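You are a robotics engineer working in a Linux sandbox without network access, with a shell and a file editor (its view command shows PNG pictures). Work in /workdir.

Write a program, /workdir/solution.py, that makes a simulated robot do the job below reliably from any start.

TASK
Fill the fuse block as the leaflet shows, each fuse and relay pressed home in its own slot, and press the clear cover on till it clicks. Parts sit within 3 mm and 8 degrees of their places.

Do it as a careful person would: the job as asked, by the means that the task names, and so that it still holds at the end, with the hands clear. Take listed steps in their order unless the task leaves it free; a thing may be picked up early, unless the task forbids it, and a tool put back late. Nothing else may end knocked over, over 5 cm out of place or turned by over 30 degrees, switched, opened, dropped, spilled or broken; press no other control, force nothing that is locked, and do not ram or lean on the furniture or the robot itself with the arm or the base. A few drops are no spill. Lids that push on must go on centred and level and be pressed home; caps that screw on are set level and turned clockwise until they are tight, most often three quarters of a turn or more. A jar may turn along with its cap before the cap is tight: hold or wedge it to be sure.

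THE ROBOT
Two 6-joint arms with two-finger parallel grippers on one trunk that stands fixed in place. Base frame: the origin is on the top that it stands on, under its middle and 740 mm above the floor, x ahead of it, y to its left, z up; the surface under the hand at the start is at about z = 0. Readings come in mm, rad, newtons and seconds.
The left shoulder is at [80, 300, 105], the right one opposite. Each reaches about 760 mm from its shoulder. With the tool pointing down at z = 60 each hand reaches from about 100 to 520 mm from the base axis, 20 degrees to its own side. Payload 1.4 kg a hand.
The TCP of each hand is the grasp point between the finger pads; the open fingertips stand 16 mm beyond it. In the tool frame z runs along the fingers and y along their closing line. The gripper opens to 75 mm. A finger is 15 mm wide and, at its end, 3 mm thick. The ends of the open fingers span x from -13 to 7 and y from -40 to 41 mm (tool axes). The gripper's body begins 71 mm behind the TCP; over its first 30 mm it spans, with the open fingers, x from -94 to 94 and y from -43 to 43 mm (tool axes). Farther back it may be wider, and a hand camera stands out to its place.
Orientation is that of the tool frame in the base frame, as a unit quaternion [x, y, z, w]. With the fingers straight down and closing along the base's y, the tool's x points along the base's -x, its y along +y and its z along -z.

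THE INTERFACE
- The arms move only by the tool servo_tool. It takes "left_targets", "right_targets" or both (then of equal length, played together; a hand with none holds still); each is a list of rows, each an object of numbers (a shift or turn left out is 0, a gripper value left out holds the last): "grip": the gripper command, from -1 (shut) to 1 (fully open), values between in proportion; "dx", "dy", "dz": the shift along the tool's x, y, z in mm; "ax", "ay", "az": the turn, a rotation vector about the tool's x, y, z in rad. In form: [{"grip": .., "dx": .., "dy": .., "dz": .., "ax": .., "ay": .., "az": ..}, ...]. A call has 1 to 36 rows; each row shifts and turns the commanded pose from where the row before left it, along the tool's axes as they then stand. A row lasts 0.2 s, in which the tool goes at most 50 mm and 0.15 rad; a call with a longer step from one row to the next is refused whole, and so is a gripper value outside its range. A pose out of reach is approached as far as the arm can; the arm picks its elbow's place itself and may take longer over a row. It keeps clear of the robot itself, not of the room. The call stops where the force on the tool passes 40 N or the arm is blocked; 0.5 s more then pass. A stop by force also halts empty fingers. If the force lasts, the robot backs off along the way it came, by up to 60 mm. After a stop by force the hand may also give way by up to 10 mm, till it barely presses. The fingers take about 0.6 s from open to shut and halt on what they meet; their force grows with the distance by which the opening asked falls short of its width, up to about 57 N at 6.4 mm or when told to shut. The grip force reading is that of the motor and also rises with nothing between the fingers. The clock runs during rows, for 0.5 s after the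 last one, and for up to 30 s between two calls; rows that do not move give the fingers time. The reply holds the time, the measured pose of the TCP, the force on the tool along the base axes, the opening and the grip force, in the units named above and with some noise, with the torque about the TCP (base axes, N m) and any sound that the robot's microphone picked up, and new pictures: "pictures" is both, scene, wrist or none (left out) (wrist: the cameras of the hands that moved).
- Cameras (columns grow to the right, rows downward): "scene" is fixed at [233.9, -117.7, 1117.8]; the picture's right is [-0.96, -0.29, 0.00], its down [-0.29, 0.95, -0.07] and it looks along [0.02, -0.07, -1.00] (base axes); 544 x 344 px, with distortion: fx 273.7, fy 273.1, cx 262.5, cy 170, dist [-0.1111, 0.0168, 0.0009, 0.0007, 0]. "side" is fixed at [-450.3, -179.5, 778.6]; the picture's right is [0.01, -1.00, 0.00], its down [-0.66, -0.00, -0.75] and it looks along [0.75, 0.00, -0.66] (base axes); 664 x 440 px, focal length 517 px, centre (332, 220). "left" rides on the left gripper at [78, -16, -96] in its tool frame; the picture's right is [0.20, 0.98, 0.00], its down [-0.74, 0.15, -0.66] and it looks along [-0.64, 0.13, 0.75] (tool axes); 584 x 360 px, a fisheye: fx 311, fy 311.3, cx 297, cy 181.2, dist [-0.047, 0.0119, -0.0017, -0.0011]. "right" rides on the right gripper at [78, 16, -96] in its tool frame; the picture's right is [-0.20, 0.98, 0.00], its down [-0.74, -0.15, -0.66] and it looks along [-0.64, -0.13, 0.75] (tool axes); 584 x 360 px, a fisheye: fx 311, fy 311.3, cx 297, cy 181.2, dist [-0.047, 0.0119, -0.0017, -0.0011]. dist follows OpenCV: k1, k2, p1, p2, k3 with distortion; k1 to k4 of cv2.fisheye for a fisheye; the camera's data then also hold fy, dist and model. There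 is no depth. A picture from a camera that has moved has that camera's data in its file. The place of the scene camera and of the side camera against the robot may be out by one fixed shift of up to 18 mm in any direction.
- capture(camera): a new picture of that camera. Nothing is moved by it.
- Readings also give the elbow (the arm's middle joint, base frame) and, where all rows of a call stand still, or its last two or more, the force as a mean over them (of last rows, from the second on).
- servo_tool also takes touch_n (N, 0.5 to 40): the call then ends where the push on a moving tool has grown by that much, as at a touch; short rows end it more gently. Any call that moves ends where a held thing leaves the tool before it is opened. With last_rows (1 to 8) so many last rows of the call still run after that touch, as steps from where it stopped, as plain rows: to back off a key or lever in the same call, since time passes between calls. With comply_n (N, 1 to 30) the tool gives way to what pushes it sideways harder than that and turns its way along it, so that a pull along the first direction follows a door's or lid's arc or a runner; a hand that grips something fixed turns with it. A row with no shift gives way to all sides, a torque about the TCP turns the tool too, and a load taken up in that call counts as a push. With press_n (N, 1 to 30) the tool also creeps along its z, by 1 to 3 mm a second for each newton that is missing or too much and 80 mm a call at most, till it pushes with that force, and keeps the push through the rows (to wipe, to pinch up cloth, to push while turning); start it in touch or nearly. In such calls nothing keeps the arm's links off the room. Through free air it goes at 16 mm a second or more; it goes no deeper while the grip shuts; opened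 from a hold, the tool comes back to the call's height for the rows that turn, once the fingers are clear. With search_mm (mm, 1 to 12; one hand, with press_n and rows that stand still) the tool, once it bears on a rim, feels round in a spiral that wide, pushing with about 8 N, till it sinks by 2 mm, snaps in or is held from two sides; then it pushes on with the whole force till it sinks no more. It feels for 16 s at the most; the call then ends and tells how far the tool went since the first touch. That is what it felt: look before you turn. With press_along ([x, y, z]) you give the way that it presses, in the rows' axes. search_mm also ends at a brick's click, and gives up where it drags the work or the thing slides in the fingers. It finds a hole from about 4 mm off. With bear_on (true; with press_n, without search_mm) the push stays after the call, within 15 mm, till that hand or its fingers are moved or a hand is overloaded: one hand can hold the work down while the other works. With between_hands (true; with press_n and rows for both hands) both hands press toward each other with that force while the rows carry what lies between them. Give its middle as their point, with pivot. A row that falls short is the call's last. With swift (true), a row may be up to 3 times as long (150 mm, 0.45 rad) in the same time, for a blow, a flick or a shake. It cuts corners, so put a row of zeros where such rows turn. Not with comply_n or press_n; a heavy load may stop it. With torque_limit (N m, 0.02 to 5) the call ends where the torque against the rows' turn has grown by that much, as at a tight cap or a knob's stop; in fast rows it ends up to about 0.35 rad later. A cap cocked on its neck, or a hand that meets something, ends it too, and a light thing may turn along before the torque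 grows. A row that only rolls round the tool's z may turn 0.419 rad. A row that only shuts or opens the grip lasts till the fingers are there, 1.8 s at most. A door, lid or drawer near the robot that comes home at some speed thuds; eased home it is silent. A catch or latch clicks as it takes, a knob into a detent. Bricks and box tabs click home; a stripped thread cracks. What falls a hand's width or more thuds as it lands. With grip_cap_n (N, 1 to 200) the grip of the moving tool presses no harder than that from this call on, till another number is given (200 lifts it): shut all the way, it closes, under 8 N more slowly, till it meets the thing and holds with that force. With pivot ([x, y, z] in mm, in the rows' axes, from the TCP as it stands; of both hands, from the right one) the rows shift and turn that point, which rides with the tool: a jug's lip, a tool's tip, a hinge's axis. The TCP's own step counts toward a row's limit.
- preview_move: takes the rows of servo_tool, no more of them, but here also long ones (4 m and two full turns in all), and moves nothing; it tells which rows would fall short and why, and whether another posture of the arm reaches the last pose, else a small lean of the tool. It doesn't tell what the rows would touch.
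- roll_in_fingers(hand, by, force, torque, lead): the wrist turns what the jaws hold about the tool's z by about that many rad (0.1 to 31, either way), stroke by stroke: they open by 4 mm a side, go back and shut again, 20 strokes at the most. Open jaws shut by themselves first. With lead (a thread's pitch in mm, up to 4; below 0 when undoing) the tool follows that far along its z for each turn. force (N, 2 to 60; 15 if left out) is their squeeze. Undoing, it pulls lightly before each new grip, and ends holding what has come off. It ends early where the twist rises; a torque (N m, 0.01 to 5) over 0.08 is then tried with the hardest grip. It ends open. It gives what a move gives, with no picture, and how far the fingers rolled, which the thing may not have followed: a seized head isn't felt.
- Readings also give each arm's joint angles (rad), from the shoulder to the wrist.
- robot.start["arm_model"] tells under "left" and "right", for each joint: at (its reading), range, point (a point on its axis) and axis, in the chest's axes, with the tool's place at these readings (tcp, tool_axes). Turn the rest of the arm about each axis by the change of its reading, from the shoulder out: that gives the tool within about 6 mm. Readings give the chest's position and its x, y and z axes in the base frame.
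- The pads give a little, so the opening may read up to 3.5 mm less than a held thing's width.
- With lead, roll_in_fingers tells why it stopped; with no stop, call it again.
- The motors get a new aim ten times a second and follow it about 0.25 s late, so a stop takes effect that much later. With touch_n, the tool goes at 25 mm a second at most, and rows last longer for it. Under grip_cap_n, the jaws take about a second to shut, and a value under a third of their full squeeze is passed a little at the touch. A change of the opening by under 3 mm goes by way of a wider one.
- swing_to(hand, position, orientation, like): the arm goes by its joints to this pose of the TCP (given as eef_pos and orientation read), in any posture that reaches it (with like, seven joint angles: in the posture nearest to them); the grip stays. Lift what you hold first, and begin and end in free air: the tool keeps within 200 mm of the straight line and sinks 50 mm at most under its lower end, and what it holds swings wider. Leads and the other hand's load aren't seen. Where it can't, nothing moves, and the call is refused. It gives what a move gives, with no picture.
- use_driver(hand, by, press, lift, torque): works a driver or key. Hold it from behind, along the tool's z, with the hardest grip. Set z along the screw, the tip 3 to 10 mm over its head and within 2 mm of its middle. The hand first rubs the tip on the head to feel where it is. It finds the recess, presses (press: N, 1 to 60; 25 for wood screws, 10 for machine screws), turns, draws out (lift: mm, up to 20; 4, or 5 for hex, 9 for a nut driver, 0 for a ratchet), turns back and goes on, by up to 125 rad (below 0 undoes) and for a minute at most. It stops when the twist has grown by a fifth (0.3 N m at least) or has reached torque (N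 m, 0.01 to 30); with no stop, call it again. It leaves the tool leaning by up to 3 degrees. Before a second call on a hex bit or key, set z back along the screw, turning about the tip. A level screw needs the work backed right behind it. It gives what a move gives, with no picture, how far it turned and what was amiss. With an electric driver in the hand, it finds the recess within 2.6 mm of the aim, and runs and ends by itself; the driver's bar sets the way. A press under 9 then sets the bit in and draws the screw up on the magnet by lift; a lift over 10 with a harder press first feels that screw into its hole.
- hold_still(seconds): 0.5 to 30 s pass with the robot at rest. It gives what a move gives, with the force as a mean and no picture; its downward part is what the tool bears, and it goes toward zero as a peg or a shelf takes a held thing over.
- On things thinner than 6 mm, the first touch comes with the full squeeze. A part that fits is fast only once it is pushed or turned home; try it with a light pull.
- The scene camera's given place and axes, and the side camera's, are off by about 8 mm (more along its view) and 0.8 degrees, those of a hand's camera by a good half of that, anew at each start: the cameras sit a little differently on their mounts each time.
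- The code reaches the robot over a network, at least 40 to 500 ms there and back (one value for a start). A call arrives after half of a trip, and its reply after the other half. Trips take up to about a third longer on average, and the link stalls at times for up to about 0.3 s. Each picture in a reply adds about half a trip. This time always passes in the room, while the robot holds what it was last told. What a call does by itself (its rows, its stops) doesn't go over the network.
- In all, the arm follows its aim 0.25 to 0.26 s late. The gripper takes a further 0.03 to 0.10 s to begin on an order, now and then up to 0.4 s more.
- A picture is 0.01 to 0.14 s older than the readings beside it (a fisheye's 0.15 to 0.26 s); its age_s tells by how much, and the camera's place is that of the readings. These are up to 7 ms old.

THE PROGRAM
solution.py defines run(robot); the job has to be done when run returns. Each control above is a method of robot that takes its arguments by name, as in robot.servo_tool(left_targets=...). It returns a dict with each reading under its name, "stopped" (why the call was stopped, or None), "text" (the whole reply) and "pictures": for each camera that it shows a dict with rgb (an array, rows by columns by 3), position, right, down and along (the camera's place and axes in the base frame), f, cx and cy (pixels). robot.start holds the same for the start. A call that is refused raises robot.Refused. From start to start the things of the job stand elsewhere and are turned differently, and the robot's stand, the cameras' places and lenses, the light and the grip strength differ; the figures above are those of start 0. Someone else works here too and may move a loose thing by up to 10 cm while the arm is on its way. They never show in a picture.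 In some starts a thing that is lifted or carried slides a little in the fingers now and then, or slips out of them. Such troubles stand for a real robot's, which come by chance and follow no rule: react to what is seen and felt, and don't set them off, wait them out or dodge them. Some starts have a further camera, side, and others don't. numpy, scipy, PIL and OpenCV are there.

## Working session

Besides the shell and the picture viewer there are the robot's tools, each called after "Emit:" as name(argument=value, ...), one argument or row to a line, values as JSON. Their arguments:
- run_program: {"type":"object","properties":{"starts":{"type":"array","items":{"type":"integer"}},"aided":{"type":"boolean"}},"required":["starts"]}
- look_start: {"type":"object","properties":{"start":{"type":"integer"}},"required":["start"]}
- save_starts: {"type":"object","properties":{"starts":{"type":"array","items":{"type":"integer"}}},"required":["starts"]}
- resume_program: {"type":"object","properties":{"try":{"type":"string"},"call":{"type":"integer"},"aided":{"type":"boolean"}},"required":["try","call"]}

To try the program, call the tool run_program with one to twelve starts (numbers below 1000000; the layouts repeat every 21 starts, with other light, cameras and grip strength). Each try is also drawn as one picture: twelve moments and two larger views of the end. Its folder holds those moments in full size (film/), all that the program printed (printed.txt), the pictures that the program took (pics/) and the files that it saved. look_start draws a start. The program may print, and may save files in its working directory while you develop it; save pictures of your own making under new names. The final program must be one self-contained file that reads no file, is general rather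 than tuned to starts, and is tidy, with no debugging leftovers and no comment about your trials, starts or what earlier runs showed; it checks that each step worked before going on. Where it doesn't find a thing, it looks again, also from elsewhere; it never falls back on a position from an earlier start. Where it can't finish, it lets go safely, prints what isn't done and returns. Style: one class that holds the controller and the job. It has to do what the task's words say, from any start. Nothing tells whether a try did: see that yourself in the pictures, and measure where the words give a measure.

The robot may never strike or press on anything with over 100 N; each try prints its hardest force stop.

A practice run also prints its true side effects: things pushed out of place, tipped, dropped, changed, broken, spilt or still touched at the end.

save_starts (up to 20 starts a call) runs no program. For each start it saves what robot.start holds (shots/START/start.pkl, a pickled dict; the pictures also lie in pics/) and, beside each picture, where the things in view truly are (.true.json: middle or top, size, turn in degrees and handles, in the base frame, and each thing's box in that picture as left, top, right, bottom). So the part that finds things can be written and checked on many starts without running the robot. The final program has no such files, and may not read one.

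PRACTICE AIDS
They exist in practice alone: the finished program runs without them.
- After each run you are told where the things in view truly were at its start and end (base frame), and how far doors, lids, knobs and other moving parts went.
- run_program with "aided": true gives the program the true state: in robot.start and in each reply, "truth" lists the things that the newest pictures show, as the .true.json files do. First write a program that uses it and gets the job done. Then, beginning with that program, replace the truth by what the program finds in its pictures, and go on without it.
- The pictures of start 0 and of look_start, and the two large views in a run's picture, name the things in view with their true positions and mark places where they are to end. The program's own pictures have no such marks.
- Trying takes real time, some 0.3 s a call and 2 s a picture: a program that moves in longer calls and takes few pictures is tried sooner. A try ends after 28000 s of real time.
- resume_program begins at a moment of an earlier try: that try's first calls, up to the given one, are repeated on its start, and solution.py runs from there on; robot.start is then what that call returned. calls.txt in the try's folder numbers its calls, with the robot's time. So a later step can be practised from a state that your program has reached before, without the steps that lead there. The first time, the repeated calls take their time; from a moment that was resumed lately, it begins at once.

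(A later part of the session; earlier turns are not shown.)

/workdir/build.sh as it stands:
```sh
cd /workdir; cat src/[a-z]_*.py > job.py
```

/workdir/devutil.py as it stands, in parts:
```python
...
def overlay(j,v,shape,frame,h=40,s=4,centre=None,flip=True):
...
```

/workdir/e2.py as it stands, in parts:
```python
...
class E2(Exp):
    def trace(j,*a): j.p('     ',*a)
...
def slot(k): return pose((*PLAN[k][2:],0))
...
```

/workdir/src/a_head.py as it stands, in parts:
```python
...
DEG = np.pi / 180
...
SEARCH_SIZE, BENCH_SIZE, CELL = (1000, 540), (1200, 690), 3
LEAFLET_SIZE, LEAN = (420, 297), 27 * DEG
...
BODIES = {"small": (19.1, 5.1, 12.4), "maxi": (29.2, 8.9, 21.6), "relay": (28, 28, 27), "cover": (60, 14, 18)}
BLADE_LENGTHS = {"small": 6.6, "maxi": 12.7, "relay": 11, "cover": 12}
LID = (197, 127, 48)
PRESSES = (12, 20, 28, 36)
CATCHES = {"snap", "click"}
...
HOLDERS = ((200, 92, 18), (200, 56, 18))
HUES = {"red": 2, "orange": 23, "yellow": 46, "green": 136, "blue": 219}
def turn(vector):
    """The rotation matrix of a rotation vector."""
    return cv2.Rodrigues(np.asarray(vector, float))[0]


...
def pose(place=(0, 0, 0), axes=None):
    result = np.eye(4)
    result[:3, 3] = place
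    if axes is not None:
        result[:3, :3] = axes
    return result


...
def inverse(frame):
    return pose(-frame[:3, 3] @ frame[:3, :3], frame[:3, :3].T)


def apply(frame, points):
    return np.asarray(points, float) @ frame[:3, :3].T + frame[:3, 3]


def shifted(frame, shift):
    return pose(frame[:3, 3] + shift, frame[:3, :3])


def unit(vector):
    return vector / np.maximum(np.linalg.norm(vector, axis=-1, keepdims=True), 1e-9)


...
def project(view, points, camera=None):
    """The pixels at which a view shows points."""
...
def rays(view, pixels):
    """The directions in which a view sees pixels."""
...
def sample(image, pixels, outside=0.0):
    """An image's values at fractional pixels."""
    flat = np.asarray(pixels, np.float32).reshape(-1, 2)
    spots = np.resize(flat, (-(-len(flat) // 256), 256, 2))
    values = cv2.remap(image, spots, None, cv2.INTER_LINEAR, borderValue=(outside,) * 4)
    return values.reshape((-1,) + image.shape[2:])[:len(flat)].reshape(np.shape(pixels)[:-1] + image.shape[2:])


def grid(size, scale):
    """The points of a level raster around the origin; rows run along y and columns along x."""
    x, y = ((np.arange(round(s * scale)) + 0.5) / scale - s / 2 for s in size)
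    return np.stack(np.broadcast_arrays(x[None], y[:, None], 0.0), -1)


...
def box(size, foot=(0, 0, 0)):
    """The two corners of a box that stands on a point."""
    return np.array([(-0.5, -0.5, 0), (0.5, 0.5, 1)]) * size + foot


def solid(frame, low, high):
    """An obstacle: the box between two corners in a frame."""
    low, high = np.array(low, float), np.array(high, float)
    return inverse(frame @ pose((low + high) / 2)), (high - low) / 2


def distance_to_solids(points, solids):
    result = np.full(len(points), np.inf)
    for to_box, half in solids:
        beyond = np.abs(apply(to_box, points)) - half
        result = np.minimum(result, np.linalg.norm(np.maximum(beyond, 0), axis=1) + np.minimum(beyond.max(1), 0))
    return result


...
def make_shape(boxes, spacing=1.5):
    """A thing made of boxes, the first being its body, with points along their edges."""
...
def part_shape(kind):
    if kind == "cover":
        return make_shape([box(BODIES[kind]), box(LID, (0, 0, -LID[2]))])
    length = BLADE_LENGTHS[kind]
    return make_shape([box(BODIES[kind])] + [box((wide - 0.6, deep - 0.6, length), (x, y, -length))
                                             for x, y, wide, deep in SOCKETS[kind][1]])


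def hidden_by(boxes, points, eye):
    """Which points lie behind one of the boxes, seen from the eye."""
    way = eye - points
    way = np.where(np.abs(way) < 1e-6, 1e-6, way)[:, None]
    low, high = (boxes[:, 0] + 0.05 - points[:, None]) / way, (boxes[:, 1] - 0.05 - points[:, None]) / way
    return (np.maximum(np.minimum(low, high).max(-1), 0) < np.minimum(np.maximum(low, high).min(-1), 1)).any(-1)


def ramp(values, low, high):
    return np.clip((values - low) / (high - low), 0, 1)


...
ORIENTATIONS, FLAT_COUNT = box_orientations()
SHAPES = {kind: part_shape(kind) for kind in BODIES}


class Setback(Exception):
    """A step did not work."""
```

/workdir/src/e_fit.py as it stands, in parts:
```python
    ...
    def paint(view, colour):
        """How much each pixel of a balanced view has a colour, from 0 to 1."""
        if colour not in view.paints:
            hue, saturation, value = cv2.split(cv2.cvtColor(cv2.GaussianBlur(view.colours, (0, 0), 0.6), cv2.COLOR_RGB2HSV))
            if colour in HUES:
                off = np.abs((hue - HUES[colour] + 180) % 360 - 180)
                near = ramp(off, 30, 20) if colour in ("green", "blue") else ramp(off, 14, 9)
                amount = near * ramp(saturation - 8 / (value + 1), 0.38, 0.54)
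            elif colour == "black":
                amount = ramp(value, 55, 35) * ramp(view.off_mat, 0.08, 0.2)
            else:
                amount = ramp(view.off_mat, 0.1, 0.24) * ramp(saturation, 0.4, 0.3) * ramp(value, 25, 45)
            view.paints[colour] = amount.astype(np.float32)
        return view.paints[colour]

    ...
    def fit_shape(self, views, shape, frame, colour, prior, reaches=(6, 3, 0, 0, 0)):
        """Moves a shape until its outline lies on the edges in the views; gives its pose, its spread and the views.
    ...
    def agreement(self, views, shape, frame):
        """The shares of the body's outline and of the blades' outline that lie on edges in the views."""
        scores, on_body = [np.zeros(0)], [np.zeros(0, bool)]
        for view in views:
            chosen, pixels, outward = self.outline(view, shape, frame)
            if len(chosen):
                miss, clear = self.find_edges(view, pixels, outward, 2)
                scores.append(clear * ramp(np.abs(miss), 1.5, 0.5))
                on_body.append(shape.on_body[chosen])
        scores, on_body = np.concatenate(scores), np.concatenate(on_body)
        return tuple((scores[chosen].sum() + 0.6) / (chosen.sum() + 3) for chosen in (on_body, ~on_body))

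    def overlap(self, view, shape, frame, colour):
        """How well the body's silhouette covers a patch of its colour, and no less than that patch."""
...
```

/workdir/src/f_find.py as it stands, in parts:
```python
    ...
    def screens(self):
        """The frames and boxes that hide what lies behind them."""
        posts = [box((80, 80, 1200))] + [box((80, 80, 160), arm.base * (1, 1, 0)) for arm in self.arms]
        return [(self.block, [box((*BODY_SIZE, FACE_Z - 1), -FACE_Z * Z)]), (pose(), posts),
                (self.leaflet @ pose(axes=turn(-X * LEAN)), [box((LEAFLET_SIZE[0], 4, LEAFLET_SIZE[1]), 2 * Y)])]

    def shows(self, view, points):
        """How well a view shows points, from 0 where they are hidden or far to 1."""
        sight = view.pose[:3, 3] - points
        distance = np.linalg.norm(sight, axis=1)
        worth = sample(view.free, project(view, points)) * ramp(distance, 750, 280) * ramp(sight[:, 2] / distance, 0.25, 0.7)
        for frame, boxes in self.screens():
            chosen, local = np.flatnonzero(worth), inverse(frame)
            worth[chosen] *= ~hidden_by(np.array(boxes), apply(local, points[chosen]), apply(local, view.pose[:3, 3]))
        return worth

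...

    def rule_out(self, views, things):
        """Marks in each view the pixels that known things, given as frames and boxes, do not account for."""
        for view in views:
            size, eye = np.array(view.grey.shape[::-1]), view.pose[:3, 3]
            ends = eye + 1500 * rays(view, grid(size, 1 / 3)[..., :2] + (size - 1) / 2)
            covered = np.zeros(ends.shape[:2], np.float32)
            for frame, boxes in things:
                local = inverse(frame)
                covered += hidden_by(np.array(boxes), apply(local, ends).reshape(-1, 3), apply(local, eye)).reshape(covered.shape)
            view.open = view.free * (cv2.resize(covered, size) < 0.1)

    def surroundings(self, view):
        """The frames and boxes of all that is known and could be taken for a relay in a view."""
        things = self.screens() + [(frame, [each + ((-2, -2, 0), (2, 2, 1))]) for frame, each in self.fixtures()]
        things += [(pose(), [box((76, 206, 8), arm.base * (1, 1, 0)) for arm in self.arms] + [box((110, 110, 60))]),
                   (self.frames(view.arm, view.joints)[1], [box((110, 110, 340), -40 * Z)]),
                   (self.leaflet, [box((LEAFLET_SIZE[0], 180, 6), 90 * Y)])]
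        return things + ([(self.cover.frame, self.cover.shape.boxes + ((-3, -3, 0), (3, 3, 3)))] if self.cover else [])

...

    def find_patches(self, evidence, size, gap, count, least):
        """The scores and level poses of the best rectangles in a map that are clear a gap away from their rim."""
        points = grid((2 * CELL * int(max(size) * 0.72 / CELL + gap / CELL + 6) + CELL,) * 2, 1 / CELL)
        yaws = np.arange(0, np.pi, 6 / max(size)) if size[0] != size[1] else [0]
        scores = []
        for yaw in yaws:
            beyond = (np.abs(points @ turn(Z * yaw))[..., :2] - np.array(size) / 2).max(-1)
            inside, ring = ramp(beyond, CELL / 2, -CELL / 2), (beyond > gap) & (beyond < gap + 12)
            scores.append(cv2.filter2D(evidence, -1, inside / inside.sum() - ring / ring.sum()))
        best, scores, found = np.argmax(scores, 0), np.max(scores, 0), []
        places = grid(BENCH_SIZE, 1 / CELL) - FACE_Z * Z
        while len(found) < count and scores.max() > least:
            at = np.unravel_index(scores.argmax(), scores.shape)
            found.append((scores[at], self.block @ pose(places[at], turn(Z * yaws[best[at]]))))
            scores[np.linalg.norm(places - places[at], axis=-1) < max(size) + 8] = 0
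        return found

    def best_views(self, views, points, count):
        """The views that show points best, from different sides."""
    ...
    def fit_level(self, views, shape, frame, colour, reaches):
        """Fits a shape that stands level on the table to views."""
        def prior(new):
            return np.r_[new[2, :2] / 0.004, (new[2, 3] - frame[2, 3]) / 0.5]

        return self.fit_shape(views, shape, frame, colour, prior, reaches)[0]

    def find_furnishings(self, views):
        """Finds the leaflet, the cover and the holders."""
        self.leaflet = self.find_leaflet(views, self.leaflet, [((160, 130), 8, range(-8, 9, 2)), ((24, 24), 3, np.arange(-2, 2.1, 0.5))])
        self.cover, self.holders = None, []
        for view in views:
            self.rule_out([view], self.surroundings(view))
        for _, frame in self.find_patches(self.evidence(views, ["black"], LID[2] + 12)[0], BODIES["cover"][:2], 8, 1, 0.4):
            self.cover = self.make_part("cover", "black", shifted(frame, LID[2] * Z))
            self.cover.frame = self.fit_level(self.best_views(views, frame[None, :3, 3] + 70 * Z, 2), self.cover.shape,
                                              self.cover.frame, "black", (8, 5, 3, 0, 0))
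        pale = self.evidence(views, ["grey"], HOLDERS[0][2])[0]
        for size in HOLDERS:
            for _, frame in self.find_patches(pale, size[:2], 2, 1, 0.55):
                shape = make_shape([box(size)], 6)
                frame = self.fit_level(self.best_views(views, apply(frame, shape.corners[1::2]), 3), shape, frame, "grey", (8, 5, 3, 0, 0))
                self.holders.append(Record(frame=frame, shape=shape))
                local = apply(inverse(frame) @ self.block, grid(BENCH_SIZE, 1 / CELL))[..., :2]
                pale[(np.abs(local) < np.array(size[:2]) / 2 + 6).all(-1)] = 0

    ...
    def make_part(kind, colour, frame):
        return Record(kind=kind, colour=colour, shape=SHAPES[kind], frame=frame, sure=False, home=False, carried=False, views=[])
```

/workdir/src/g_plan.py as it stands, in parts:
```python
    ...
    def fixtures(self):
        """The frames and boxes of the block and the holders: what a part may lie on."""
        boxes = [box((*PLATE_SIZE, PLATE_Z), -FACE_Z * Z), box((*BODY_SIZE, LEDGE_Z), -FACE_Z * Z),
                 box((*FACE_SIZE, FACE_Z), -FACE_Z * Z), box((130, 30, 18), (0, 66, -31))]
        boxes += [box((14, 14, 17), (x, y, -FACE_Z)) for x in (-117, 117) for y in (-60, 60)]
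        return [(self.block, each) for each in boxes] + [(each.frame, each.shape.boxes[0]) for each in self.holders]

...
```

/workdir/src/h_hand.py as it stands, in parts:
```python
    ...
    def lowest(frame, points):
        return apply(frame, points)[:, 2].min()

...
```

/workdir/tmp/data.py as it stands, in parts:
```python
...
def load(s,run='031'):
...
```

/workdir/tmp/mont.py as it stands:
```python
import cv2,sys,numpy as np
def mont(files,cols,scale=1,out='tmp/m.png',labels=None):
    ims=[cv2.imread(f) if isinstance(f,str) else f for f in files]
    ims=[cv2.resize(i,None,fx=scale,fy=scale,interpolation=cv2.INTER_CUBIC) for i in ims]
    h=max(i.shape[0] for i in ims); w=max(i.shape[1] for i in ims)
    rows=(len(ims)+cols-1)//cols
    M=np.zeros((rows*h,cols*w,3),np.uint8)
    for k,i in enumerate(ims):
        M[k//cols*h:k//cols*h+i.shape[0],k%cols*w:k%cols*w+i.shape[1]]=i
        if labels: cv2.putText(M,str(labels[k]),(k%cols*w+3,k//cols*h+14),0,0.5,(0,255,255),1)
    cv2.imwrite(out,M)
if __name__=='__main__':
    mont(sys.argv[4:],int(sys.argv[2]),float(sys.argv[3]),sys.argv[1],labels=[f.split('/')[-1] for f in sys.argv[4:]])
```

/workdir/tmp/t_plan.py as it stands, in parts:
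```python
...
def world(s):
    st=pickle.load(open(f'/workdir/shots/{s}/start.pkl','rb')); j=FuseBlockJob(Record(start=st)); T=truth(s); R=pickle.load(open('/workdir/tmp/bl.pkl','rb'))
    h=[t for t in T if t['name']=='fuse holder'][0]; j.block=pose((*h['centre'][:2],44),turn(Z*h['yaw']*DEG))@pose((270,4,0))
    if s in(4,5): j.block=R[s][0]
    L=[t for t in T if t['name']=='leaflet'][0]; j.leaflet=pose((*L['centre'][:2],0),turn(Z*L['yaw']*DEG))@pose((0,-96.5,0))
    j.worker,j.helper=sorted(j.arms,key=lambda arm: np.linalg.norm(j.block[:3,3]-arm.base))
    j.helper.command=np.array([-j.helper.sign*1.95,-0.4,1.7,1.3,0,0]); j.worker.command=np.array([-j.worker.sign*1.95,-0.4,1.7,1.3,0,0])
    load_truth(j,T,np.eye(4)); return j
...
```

View /workdir/tmp/m.png

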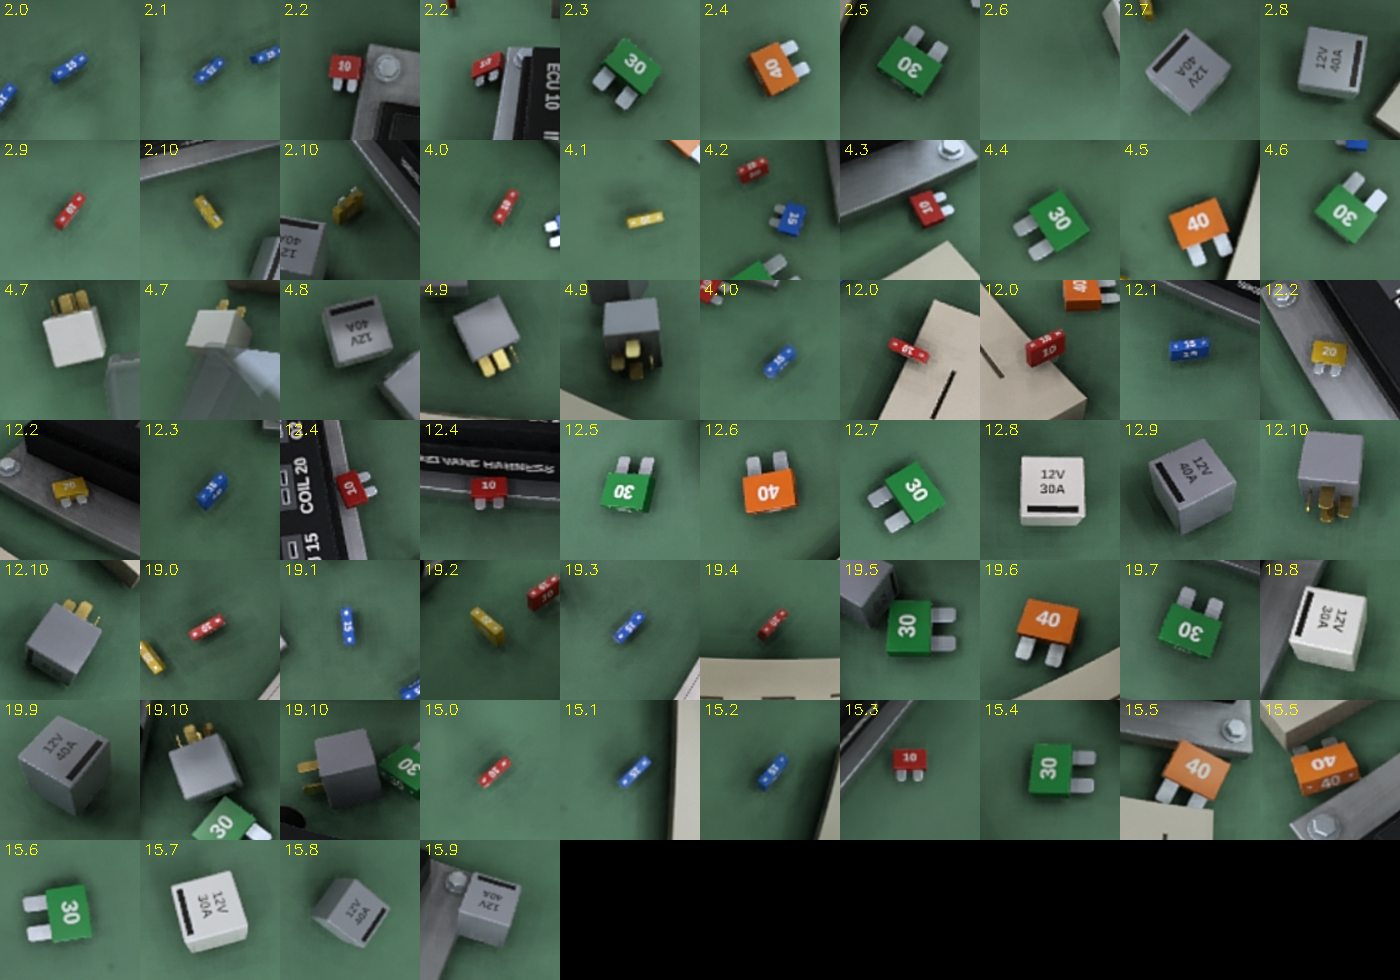

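View /workdir/tmp/m1.png

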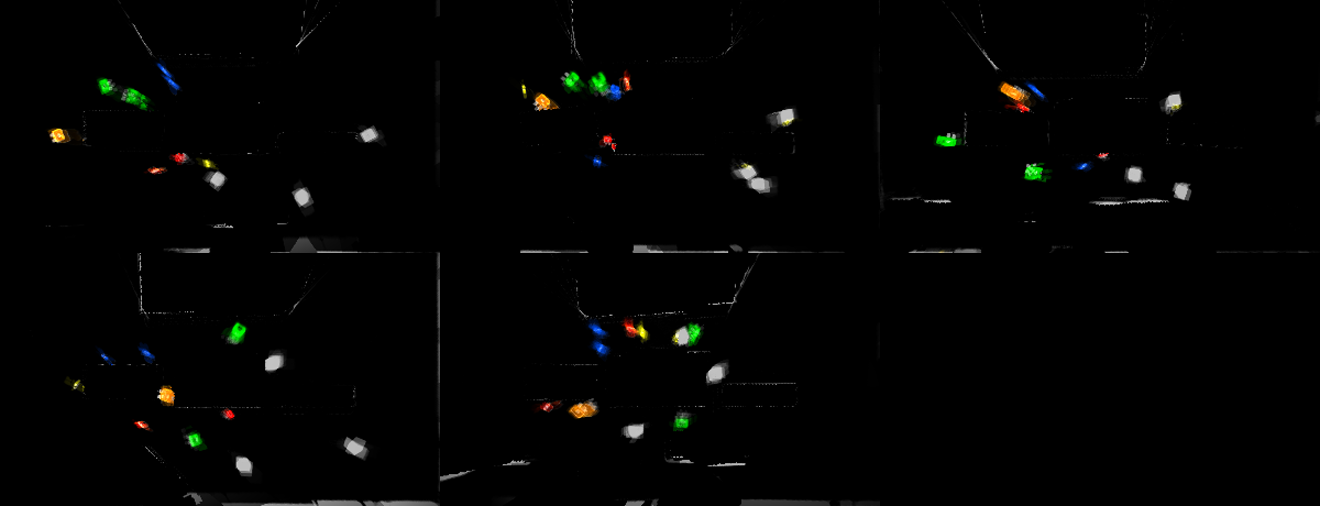

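```bash
cd /workdir/tmp; cat > t_odd.py <<'E'
from t_plan import *
for s in range(21):
    j=world(s); o=[]
    for p in j.parts:
        low=j.lowest(p.frame,p.shape.corners); up=p.frame[2,:3]; L=apply(inverse(j.block),apply(p.frame,p.shape.middle))
        usual=low<1.5 and (up[2]>0.99 if p.kind!='maxi' else abs(up[1])>0.99)
        if not usual: o.append('%s%s up%s low%.0f @%d,%d'%(p.kind[0],p.colour[0],np.round(up,2).tolist(),low,L[0],L[1]))
    print(s,len(j.parts),j.worker.name[0],'|'.join(o).replace(' ',' ').replace(', ',','))
E
python3 t_odd.py
```

```text
0 11 r mg up[0.0,0.37,0.93] low0 @-111,79
1 11 r 
2 11 r sr up[0.0,1.0,0.0] low4 @-114,-84|sy up[0.0,0.0,-1.0] low0 @-34,-101
3 11 r sb up[0.0,1.0,0.0] low0 @95,118|sy up[0.0,1.0,0.0] low0 @-329,-95
4 11 r sb up[0.0,1.0,0.0] low0 @-114,116|sr up[0.0,1.0,0.0] low0 @-137,-27|rw up[0.0,1.0,0.0] low0 @350,38|rg up[0.0,1.0,0.0] low0 @237,-113
5 11 r sb up[0.0,1.0,0.0] low0 @-336,37|sr up[0.0,1.0,0.0] low0 @12,-90|mo up[0.0,0.98,0.21] low4 @-131,-44
6 11 r 
7 11 r 
8 11 r sr up[0.0,1.0,0.0] low0 @-92,88
9 11 r mo up[0.0,0.97,0.26] low3 @-146,53
10 11 r 
11 11 r sb up[0.0,1.0,0.0] low10 @-116,-3
12 11 r sr up[0.0,0.0,1.0] low13 @-200,41|sy up[0.0,1.0,0.0] low10 @-111,19|sr up[0.0,1.0,0.0] low10 @6,-73|rg up[0.0,1.0,0.0] low0 @205,61
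13 11 r 
14 11 l 
15 10 r sr up[0.0,1.0,0.0] low0 @22,-97|mo up[0.0,0.95,0.33] low0 @-144,-42
16 11 r mg up[0.0,0.95,0.31] low3 @-140,-27
17 11 r mg up[0.0,0.02,1.0] low6 @-271,-50
18 11 r mg up[0.0,0.98,-0.19] low0 @-152,23
19 11 r rg up[0.0,1.0,0.0] low0 @60,118
20 11 r sr up[0.0,1.0,0.0] low0 @31,-96
```

```bash
cd /workdir/tmp; cat > t_stripe.py <<'E'
from data import *
ims=[]
for s in (12,19,15,2):
    j,views,close,w=load(s)
    for k,v in close:
        p=(w.parts+[w.cover])[k]
        if p.kind!='relay' or p.frame[2,2]<.9 or (s,k)==(2,6): continue
        f=j.fit_level([v],p.shape,p.frame,'grey',(5,3,0,0,0))
        P=apply(f,grid((36,36),5)+27*Z); im=sample(v.colours,project(v,P))
        g=im.mean(-1); c=g[:,60:120].mean(1); r=g[35:45].mean(0)
        top=np.median(im[30:150,30:150].reshape(-1,3),0)
        y=(np.arange(180)+.5)/5-18; m=(np.abs(y)<13)
        dark=m&(c<(top.mean()+c[m].min())/2); print(s,k,p.colour,top,'stripe y',y[dark].min(),y[dark].max(),c[m].min())
        ims.append(np.clip(im,0,255).astype(np.uint8)[::-1,:,::-1])
mont(ims,6,1,'m.png')
E
python3 t_stripe.py
```

```text
12 8 white [204.32 200.07 200.48] stripe y -11.5 -8.9 21.119015
12 9 grey [120.02 120.37 132.07] stripe y -11.9 -9.1 20.911036
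19 8 white [211.25 211.38 211.52] stripe y -11.9 -9.5 21.698881
19 9 grey [109.01 113.04 118.58] stripe y -11.9 -8.9 29.329535
15 7 white [201.4  204.85 207.71] stripe y -11.7 -9.3 33.601
15 8 grey [126.26 132.61 139.55] stripe y -11.7 -9.1 30.577915
15 9 grey [127.75 132.85 141.45] stripe y -11.9 -9.1 29.785475
2 7 grey [118.42 124.3  133.07] stripe y -11.9 -9.3 32.670757
2 8 grey [127.47 135.47 141.74] stripe y -11.7 -9.3 45.255856
```

View /workdir/tmp/m.png

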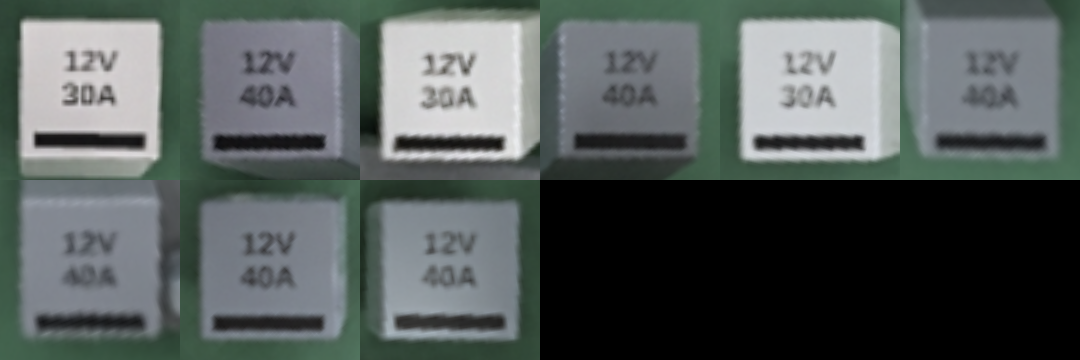

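```bash
cd /workdir; python3 - <<'E'
p='src/a_head.py'; s=open(p).read()
s=s.replace('''SHAPES = {kind: part_shape(kind) for kind in BODIES}
''','''SHAPES = {kind: part_shape(kind) for kind in BODIES}
BARE_BODIES = {kind: make_shape([box(size)]) for kind, size in BODIES.items()}
FLIPS = [np.eye(3), turn(X * np.pi)]
CUBE_TURNS = FLIPS + [turn(sign * axis * np.pi / 2) for axis in (X, Y) for sign in (1, -1)]
''')
s=s.replace('''PRESSES = (''','''STRIPE = np.linspace((-9, -10.5, 27), (9, -10.5, 27), 10)
PRESSES = (''')
s=s.replace('''def unit(vector):''','''def turned(frame, axes, middle):
    """A frame turned in its own axes about one of its points."""
    return frame @ pose(middle - axes @ middle, axes)


def unit(vector):''')
open(p,'w').write(s)

p='src/e_fit.py'; s=open(p).read()
s=s.replace('''            elif colour == "black":''','''            elif colour == "brass":
                amount = ramp(np.abs(hue - 45), 30, 20) * ramp(saturation, 0.2, 0.35)
            elif colour == "black":''')
open(p,'w').write(s)

p='src/f_find.py'; s=open(p).read()
a=s.index('    def rule_out'); b=s.index('    def find_patches')
s=s[:a]+'''    def unexplained(self, view, colour):
        """The pixels of a view where nothing that is known already could show a colour."""
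        things = self.screens()[-1:] + [(part.frame, part.shape.boxes + ((-1.5,) * 3, (1.5,) * 3))
                                        for part in self.parts + [self.cover] if part and part.sure]
        if colour not in HUES:
            things += self.screens() + [(frame, [each + ((-2, -2, 0), (2, 2, 1))]) for frame, each in self.fixtures()]
            things += [(pose(), [box((76, 206, 8), arm.base * (1, 1, 0)) for arm in self.arms] + [box((110, 110, 60))]),
                       (self.frames(view.arm, view.joints)[1], [box((110, 110, 340), -40 * Z)]),
                       (self.leaflet, [box((LEAFLET_SIZE[0], 180, 6), 90 * Y)])]
        size, eye = np.array(view.grey.shape[::-1]), view.pose[:3, 3]
        ways = rays(view, grid(size, 1 / 3)[..., :2] + (size - 1) / 2)
        covered = np.zeros(ways.shape[:2], np.float32)
        for frame, boxes in things:
            local, boxes = inverse(frame), np.array(boxes)
            sight, reach = apply(frame, boxes.mean((0, 1))) - eye, np.linalg.norm(np.ptp(boxes, axis=(0, 1)))
            near = np.linalg.norm(np.cross(ways, sight), axis=-1) < reach
            covered[near] += hidden_by(boxes, apply(local, eye + 1500 * ways[near]), apply(local, eye))
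        return view.free * (cv2.resize(covered, size) < 0.1)

    def evidence(self, views, colours, heights):
        """For each colour and height, a map of the bench: how well the views agree that the colour is there."""
        points = apply(self.block, grid(BENCH_SIZE, 1 / CELL)) * (1, 1, 0)
        totals = np.zeros((len(colours) + 1, len(heights), points[..., 0].size), np.float32)
        for view in views:
            unexplained = self.unexplained(view, colours[0])
            paints = [self.paint(view, colour) for colour in colours]
            images = [unexplained * (cv2.dilate(paint, None) if colours[0] in HUES else paint) for paint in paints]
            for level, height in enumerate(heights):
                raised = points.reshape(-1, 3) + height * Z
                weight = self.shows(view, raised)
                chosen = np.flatnonzero(weight)
                pixels = project(view, raised[chosen])
                for total, image in zip(totals, images + [unexplained]):
                    total[level, chosen] += weight[chosen] * sample(image, pixels)
        return (totals[:-1] / (totals[-1] + 0.15)).reshape(len(colours), len(heights), *points.shape[:2])

'''+s[b:]
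s=s.replace('''        for view in views:
            self.rule_out([view], self.surroundings(view))
''','').replace('["black"], LID[2] + 12)[0]','["black"], [LID[2] + 12])[0, 0]').replace('["grey"], HOLDERS[0][2])[0]','["grey"], [HOLDERS[0][2]])[0, 0]')
s=s.replace('''                                              self.cover.frame, "black", (8, 5, 3, 0, 0))
''','''                                              self.cover.frame, "black", (8, 5, 3, 0, 0))
            self.cover.sure = True
''')
s=s.replace("        chosen, local = np.flatnonzero(worth)","        chosen, local = np.flatnonzero(worth)")
open(p,'w').write(s)
p='src/a_head.py'; s=open(p).read()
s=s.replace('''    flat = np.asarray(pixels, np.float32).reshape(-1, 2)
    spots = np.resize(flat, (-(-len(flat) // 256), 256, 2))''','''    flat = np.asarray(pixels, np.float32).reshape(-1, 2)
    spots = np.resize(flat, (len(flat) // 256 + 1, 256, 2))''')
open(p,'w').write(s)
E
cat > src/f_parts.py <<'E'

    # ---- Finding how a part lies ----

    @staticmethod
    def middle(part):
        return apply(part.frame, part.shape.middle)

    def signed_paint(self, view, part):
        """A view as +1 where it shows a part's colour, -1 where it shows another and 0 where it cannot tell."""
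        scale = view.focal[0] / np.linalg.norm(view.pose[:3, 3] - self.middle(part))
        brush = cv2.getStructuringElement(cv2.MORPH_ELLIPSE, (2 * round(2.2 * scale) + 1,) * 2)
        paint = cv2.morphologyEx(self.paint(view, part.colour), cv2.MORPH_CLOSE, brush)
        return cv2.GaussianBlur((2 * paint - 1) * self.unexplained(view, part.colour), (0, 0), scale * part.shape.size[0] / 30)

    @staticmethod
    def coverage(views, images, size, axes, middles):
        """For many poses of a box, the sum of the images over its silhouettes."""
        total = 0
        for view, image in zip(views, images):
            facing = unit(view.pose[:3, 3] - middles[0]) @ axes
            for axis in range(3):
                face = np.roll(grid((1, 1), 5).reshape(-1, 3) + Z / 2, axis + 1, 1) * size
                points = middles[:, None] + np.sign(facing[:, axis, None, None]) * face @ axes.transpose(0, 2, 1)
                total = total + np.abs(facing[:, axis]) / size[axis] * sample(image, project(view, points)).mean(1)
        return total

    def search_body(self, views, images, shape, middle, doubt, flat):
        """The pose in which a body covers its colour best, found by narrowing down random trials."""
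        axes = np.resize(ORIENTATIONS[:FLAT_COUNT] if flat else ORIENTATIONS, (len(ORIENTATIONS) // (1 + flat), 3, 3))
        middles = middle + self.random.normal(0, doubt, (len(axes), 3))
        for spread in (0.5, 0.35, 0.25, 0.15, 0.08):
            best = np.argsort(-self.coverage(views, images, shape.size, axes, middles))[:40].repeat(10)
            twists = self.random.normal(0, 0.35 * spread, (len(best), 3)) * (Z if flat else 1)
            axes = Rotation.from_rotvec(twists).as_matrix() @ axes[best]
            middles = middles[best] + self.random.normal(0, doubt * spread, (len(best), 3))
        best = self.coverage(views, images, shape.size, axes, middles).argmax()
        return pose(middles[best] - axes[best] @ shape.middle, axes[best])

    def height_above_support(self, part, frame):
        """How far a part that lies flat is above the nearest level on which it could rest, or stand in a slot."""
        levels, middle = [0.0], apply(frame, part.shape.middle)
        for place, (low, high) in self.fixtures():
            local = apply(inverse(place), middle)
            if (local > low - 3)[:2].all() and (local < high + 3)[:2].all():
                levels += [place[2, 3] + high[2]]
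                levels += [levels[-1] - BLADE_LENGTHS[part.kind]] * bool(frame[2, 2] > 0.9 and high[2] == HOLDERS[0][2])
        return min(self.lowest(frame, part.shape.corners) - np.array(levels), key=abs)

    def oddness(self, part, frame, flat):
        """How unlikely it is that a part rests in a pose: one that is not flat must lean on something."""
        if flat:
            return 0.3 * ramp(abs(self.height_above_support(part, frame)), 1.5, 5)
        points = apply(frame, part.shape.points)
        others = [(other.frame, other.shape.boxes[0]) for other in self.parts if other is not part]
        gap = distance_to_solids(points, [solid(place, *each) for place, each in self.fixtures() + others]).min()
        return 0.1 + 0.3 * ramp(-points[:, 2].min(), 1.5, 5) + 0.3 * ramp(abs(gap), 3, 6)

    def blades_seen(self, views, part, frame):
        """How well the views show blades where a pose would have them, from -1 to 1; 0 if they would be hidden."""
        shape, total, count = part.shape, 0, 0
        inner = np.vstack([np.linspace(low + (high - low) * 0.3, high - (high - low) * 0.3, 4) for low, high in shape.boxes[1:]])
        for view in views:
            points = inner[~hidden_by(shape.boxes[:1], inner, apply(inverse(frame), view.pose[:3, 3]))]
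            paint = self.paint(view, "brass" if part.kind == "relay" else "grey")
            total += (2 * sample(paint, project(view, apply(frame, points))) - 1).sum()
            count += len(points)
        return total / (count + len(inner) / 2)

    def read_relay(self, views, part):
        """Reads a relay's colour from the face that is up, and turns its frame so that the stripe is on the near side."""
        up = np.abs(part.frame[2, :3]).argmax()
        face = part.shape.middle + np.roll(grid((16, 16), 0.5).reshape(-1, 3) + 14 * Z * np.sign(part.frame[2, up]), up + 1, 1)

        def brightness(points):
            return np.median([np.median(sample(view.colours, project(view, points))) for view in views])

        part.colour = "white" if brightness(apply(part.frame, face)) > 165 else "grey"
        if part.frame[2, 2] > 0.6:
            frames = [part.frame @ pose(axes=turn(Z * quarter * np.pi / 2)) for quarter in range(4)]
            greys = np.array([brightness(apply(frame, STRIPE)) for frame in frames])
            part.frame = frames[greys.argmin()]
            return greys.min() < 0.6 * np.sort(greys)[1]
        return True

    def resolve(self, part, views):
        """Finds a part's pose from views of its rough place; it is sure if one pose explains them well."""
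        part.sure, shape, body = False, part.shape, BARE_BODIES[part.kind]
        images, options = [self.signed_paint(view, part) for view in views], []
        middle = apply(self.search_body(views, images, body, self.middle(part), 6, False), shape.middle)
        for flat in (True, False):
            start = self.search_body(views, images, body, middle, 2, flat)
            found, _, moved = self.fit_shape(views, body, start, part.colour, self.leaning_prior(body, start, flat, 3), (2, 0, 0, 0))
            for axes in CUBE_TURNS if part.kind == "relay" else FLIPS:
                frame = turned(found, axes, shape.middle)
                edges, blade_edges = self.agreement(moved, shape, frame)
                blades = self.blades_seen(moved, part, frame)
                score = edges + 0.2 * blades + 0.3 * blade_edges - self.oddness(part, frame, flat)
                options.append((score, frame, flat, edges, blades, blade_edges))
        options.sort(key=lambda option: -option[0])
        score, frame, part.flat = options[0][:3]
        rival = max(option[0] for option in options if option[1][:3, 2] @ frame[:3, 2] < 0.7)
        gap = self.height_above_support(part, frame)
        snaps = part.flat and abs(gap) < 3.5
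        frame = shifted(frame, -gap * snaps * Z)
        part.frame, _, moved = self.fit_shape(views, shape, frame, part.colour,
                                              self.leaning_prior(shape, frame, part.flat, 0.2 if snaps else 3), (3, 0, 0, 0))
        fill = np.mean([self.overlap(view, shape, part.frame, part.colour) for view in moved])
        legible = part.kind != "relay" or self.read_relay(moved, part)
        part.sure = legible and score > 0.5 and score - rival > 0.1 and fill > 0.55
        self.trace('resolve', part.kind, part.colour, part.flat, np.array([score, rival, fill, gap, *options[0][3:]]), part.sure)
        return fill

    @staticmethod
    def leaning_prior(shape, frame, flat, doubt):
        """Weighted misses that keep a shape near its height, and level if it is flat."""
        def prior(new):
            rise = apply(new, shape.middle)[2] - apply(frame, shape.middle)[2]
            return np.r_[(new[2, :3] - frame[2, :3]) / (0.004 if flat else 0.15), rise / doubt]

        return prior
E
sh build.sh; cd tmp; cat > t_res.py <<'E'
from data import *
ims=[];labs=[]; rng=np.random.default_rng(1)
for s in map(int,sys.argv[1:]):
    j,views,close,w=load(s); j.find_furnishings(views); j.trace=lambda *a: print('    ',*a)
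    allv=views+[v for k,v in close]
    for k,t in enumerate(w.parts):
        if (s,k)==(2,6): continue
        p=j.make_part(t.kind,'grey' if t.kind=='relay' else t.colour,pose(j.middle(t)+rng.normal(0,3,3)-t.shape.middle+((0,0,0) if s!=4 else j.block[:3,:3]@(-5,-7,0)))); t0=time.time()
        vs=j.best_views(allv,j.middle(p)[None],3); j.parts.append(p); j.resolve(p,vs)
        a=np.arccos(np.clip(p.frame[:3,2]@t.frame[:3,2],-1,1))/DEG; b=np.arccos(np.clip(abs(p.frame[:3,1]@t.frame[:3,1]) if t.kind!='relay' else p.frame[:3,1]@t.frame[:3,1],-1,1))/DEG
        print(s,k,t.colour,'d',[int(np.linalg.norm(v.pose[:3,3]-j.middle(p))) for v in vs],'err',j.middle(p)-j.middle(t),round(a),round(b),'%.1fs'%(time.time()-t0),'BAD'*int(a>10 or p.colour!=t.colour or b>10 and (t.kind!='relay' or t.frame[2,2]>.9)))
        ims.append(overlay(j,vs[-1],p.shape,p.frame,40,1.75)); labs.append('%d.%d'%(s,k))
mont(ims,10,1,'m.png',labs)
E
python3 t_res.py 12 2
```

```text
     resolve small red True [1.   0.81 0.56 0.73 0.83 0.29 0.37] True
12 0 red d [204, 185, 182] err [-0.4   1.97 -0.91] 0 0 0.3s 
     resolve small blue True [0.8  0.4  0.52 0.48 0.75 0.   0.17] False
12 1 blue d [237, 205, 195] err [-0.31  0.29  0.02] 0 1 0.3s 
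     resolve small yellow True [ 1.31  0.93  0.69 -0.96  0.86  0.86  0.9 ] True
12 2 yellow d [232, 231, 221] err [-2.58  1.04 -0.03] 1 0 0.3s 
     resolve small blue True [0.81 0.39 0.67 0.23 0.69 0.07 0.34] True
12 3 blue d [254, 205, 206] err [-1.85  0.97  0.  ] 0 0 0.3s 
     resolve small red True [ 1.26  0.79  0.64 -0.15  0.81  0.86  0.93] True
12 4 red d [263, 212, 207] err [ 0.12 -0.23  0.  ] 0 0 0.3s 
     resolve maxi green True [ 0.94  0.46  0.58 -3.2   0.71  0.84  0.69] True
12 5 green d [359, 265, 232] err [-2.23  1.27 -0.06] 0 0 0.3s 
     resolve maxi orange True [ 1.34  0.76  0.79 -0.29  0.88  0.85  0.96] True
12 6 orange d [246, 254, 198] err [-1.68  0.51 -0.01] 0 0 0.3s 
     resolve maxi green True [ 1.12  0.5   0.59 -2.5   0.76  0.8   0.97] True
12 7 green d [260, 250, 215] err [-3.32 -0.07 -0.06] 0 0 0.3s 
     resolve relay white True [ 0.98  0.56  0.89 -2.2   0.98  0.    0.2 ] True
12 8 white d [201, 199, 174] err [-0.59  0.09 -0.26] 0 0 0.5s 
     resolve relay grey True [ 0.78  0.42  0.91 -2.48  0.82  0.    0.14] True
12 9 grey d [325, 233, 177] err [-0.22 -1.57 -0.24] 0 1 0.4s 
     resolve relay grey True [ 1.06  0.57  0.85 -1.45  0.73  0.63  0.67] True
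12 10 grey d [356, 199, 192] err [10.    1.78 -0.13] 173 90 0.5s BAD
     resolve small blue True [ 0.49  0.48  0.51  2.93  0.65 -0.72  0.36] False
2 0 blue d [313, 328, 205] err [ 1.09  2.54 -6.58] 180 2 0.2s BAD
     resolve small blue True [ 0.54  0.52  0.54 -3.59  0.72 -0.33  0.2 ] False
2 1 blue d [287, 299, 194] err [ 0.13  1.92 -4.08] 0 1 0.2s 
     resolve small red True [0.59 0.37 0.46 5.04 0.6  0.78 0.47] False
2 2 red d [232, 222, 213] err [-1.15  0.76  0.56] 4 0 0.3s 
     resolve maxi green True [  0.14   0.04   0.42 -25.63   0.47  -0.56   0.27] False
2 3 green d [372, 242, 232] err [-1.48  7.54 -6.84] 90 90 0.2s BAD
     resolve maxi orange True [ 1.27  0.79  0.48 -1.04  0.84  0.81  0.89] False
2 4 orange d [466, 344, 249] err [ 0.09  2.08 -0.02] 1 0 0.2s 
     resolve maxi green True [ 1.18  0.53  0.5  -1.76  0.75  0.82  0.96] False
2 5 green d [310, 249, 197] err [-0.2   0.71 -0.06] 0 0 0.2s 
     resolve relay grey True [ 0.64  0.25  0.86 -2.02  0.67 -0.11  0.12] True
2 7 grey d [264, 202, 179] err [-1.72 -0.8  -0.2 ] 0 0 0.4s 
     resolve relay grey True [ 0.84  0.45  0.89 -2.6   0.88 -0.08  0.22] True
2 8 grey d [326, 297, 189] err [-2.58 -0.48 -0.14] 0 0 0.4s 
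     resolve small red True [ 1.    0.65  0.42 -1.81  0.87 -0.05  0.55] False
2 9 red d [275, 222, 196] err [-1.41  0.63 -0.06] 0 1 0.2s 
     resolve small yellow True [ 0.9   0.45  0.47 -0.88  0.69  0.29  0.51] False
2 10 yellow d [261, 216, 212] err [-1.22  1.06 -0.02] 0 2 0.2s 
```

View /workdir/tmp/m.png

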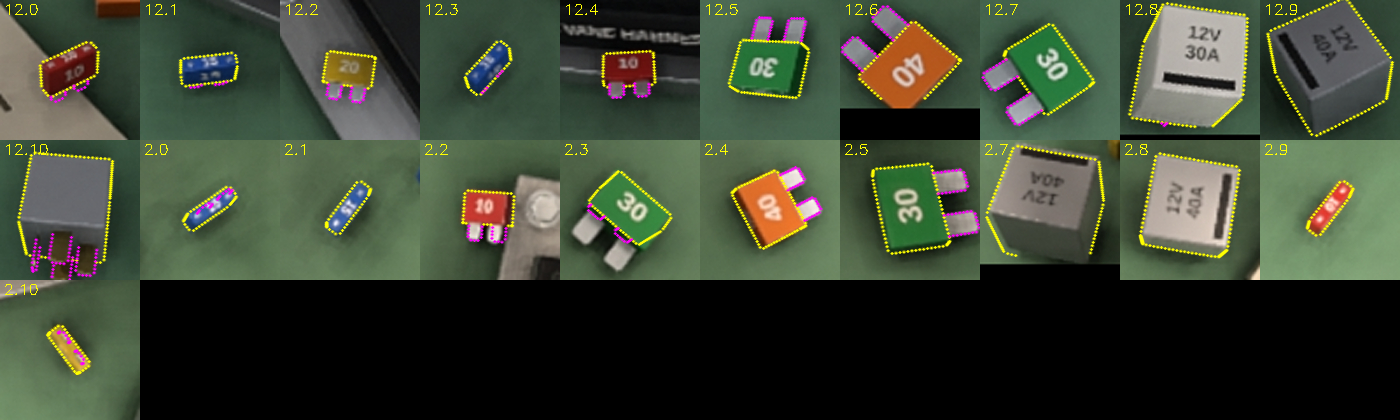

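```bash
cd /workdir/tmp; cat > t_res2.py <<'E'
from data import *
ims=[];labs=[]; rng=np.random.default_rng(1)
for s in map(int,sys.argv[1:]):
    j,views,close,w=load(s); j.find_furnishings(views)
    allv=views+[v for k,v in close]; zs=[]
    for k,t in enumerate(w.parts):
        if (s,k)==(2,6): continue
        p=j.make_part(t.kind,'grey' if t.kind=='relay' else t.colour,t.frame.copy())
        vs=j.best_views(allv,j.middle(p)[None],3); I=[j.signed_paint(v,p) for v in vs]
        f=j.search_body(vs,I,BARE_BODIES[p.kind],j.middle(p),2,True); zs.append((apply(f,p.shape.middle)-j.middle(t))[2])
        if s==2 and k in (0,1,3,4,9):
          for v,i in zip(vs,I):
            c=project(v,j.middle(p)).round().astype(int); h=30
            for im in (np.clip(v.colours,0,255)[:,:,::-1],np.repeat(j.paint(v,p.colour)[...,None]*255,3,2),np.repeat(i[...,None]*127+127,3,2)):
                ims.append(cv2.resize(cv2.copyMakeBorder(im.astype(np.uint8),99,99,99,99,0)[c[1]+99-h:c[1]+99+h,c[0]+99-h:c[0]+99+h],(120,120))); labs.append('')
    print(s,np.array(zs))
mont(ims,9,1,'m.png',labs)
E
python3 t_res2.py 2 4 12 15 19
```

```text
2 [-2.37 -1.68  0.36 -5.19  2.71  0.24  0.96  2.24 -2.83 -0.48]
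4 [-1.26  0.16 -4.82 -0.53  0.05  0.68 -2.7   0.16  0.13  3.9  -0.53]
12 [ 0.76  1.54  1.52  1.1   0.22 -1.74  1.6  -0.24  1.43  0.28  3.53]
15 [-1.33 -0.53 -0.97 -0.21 -1.09  0.28 -6.29  0.04 -2.16 -1.52]
19 [ 0.96 -0.76 -0.98 -0.57 -0.77 -7.9   1.04 -1.26 -0.18 -0.99  1.39]
```

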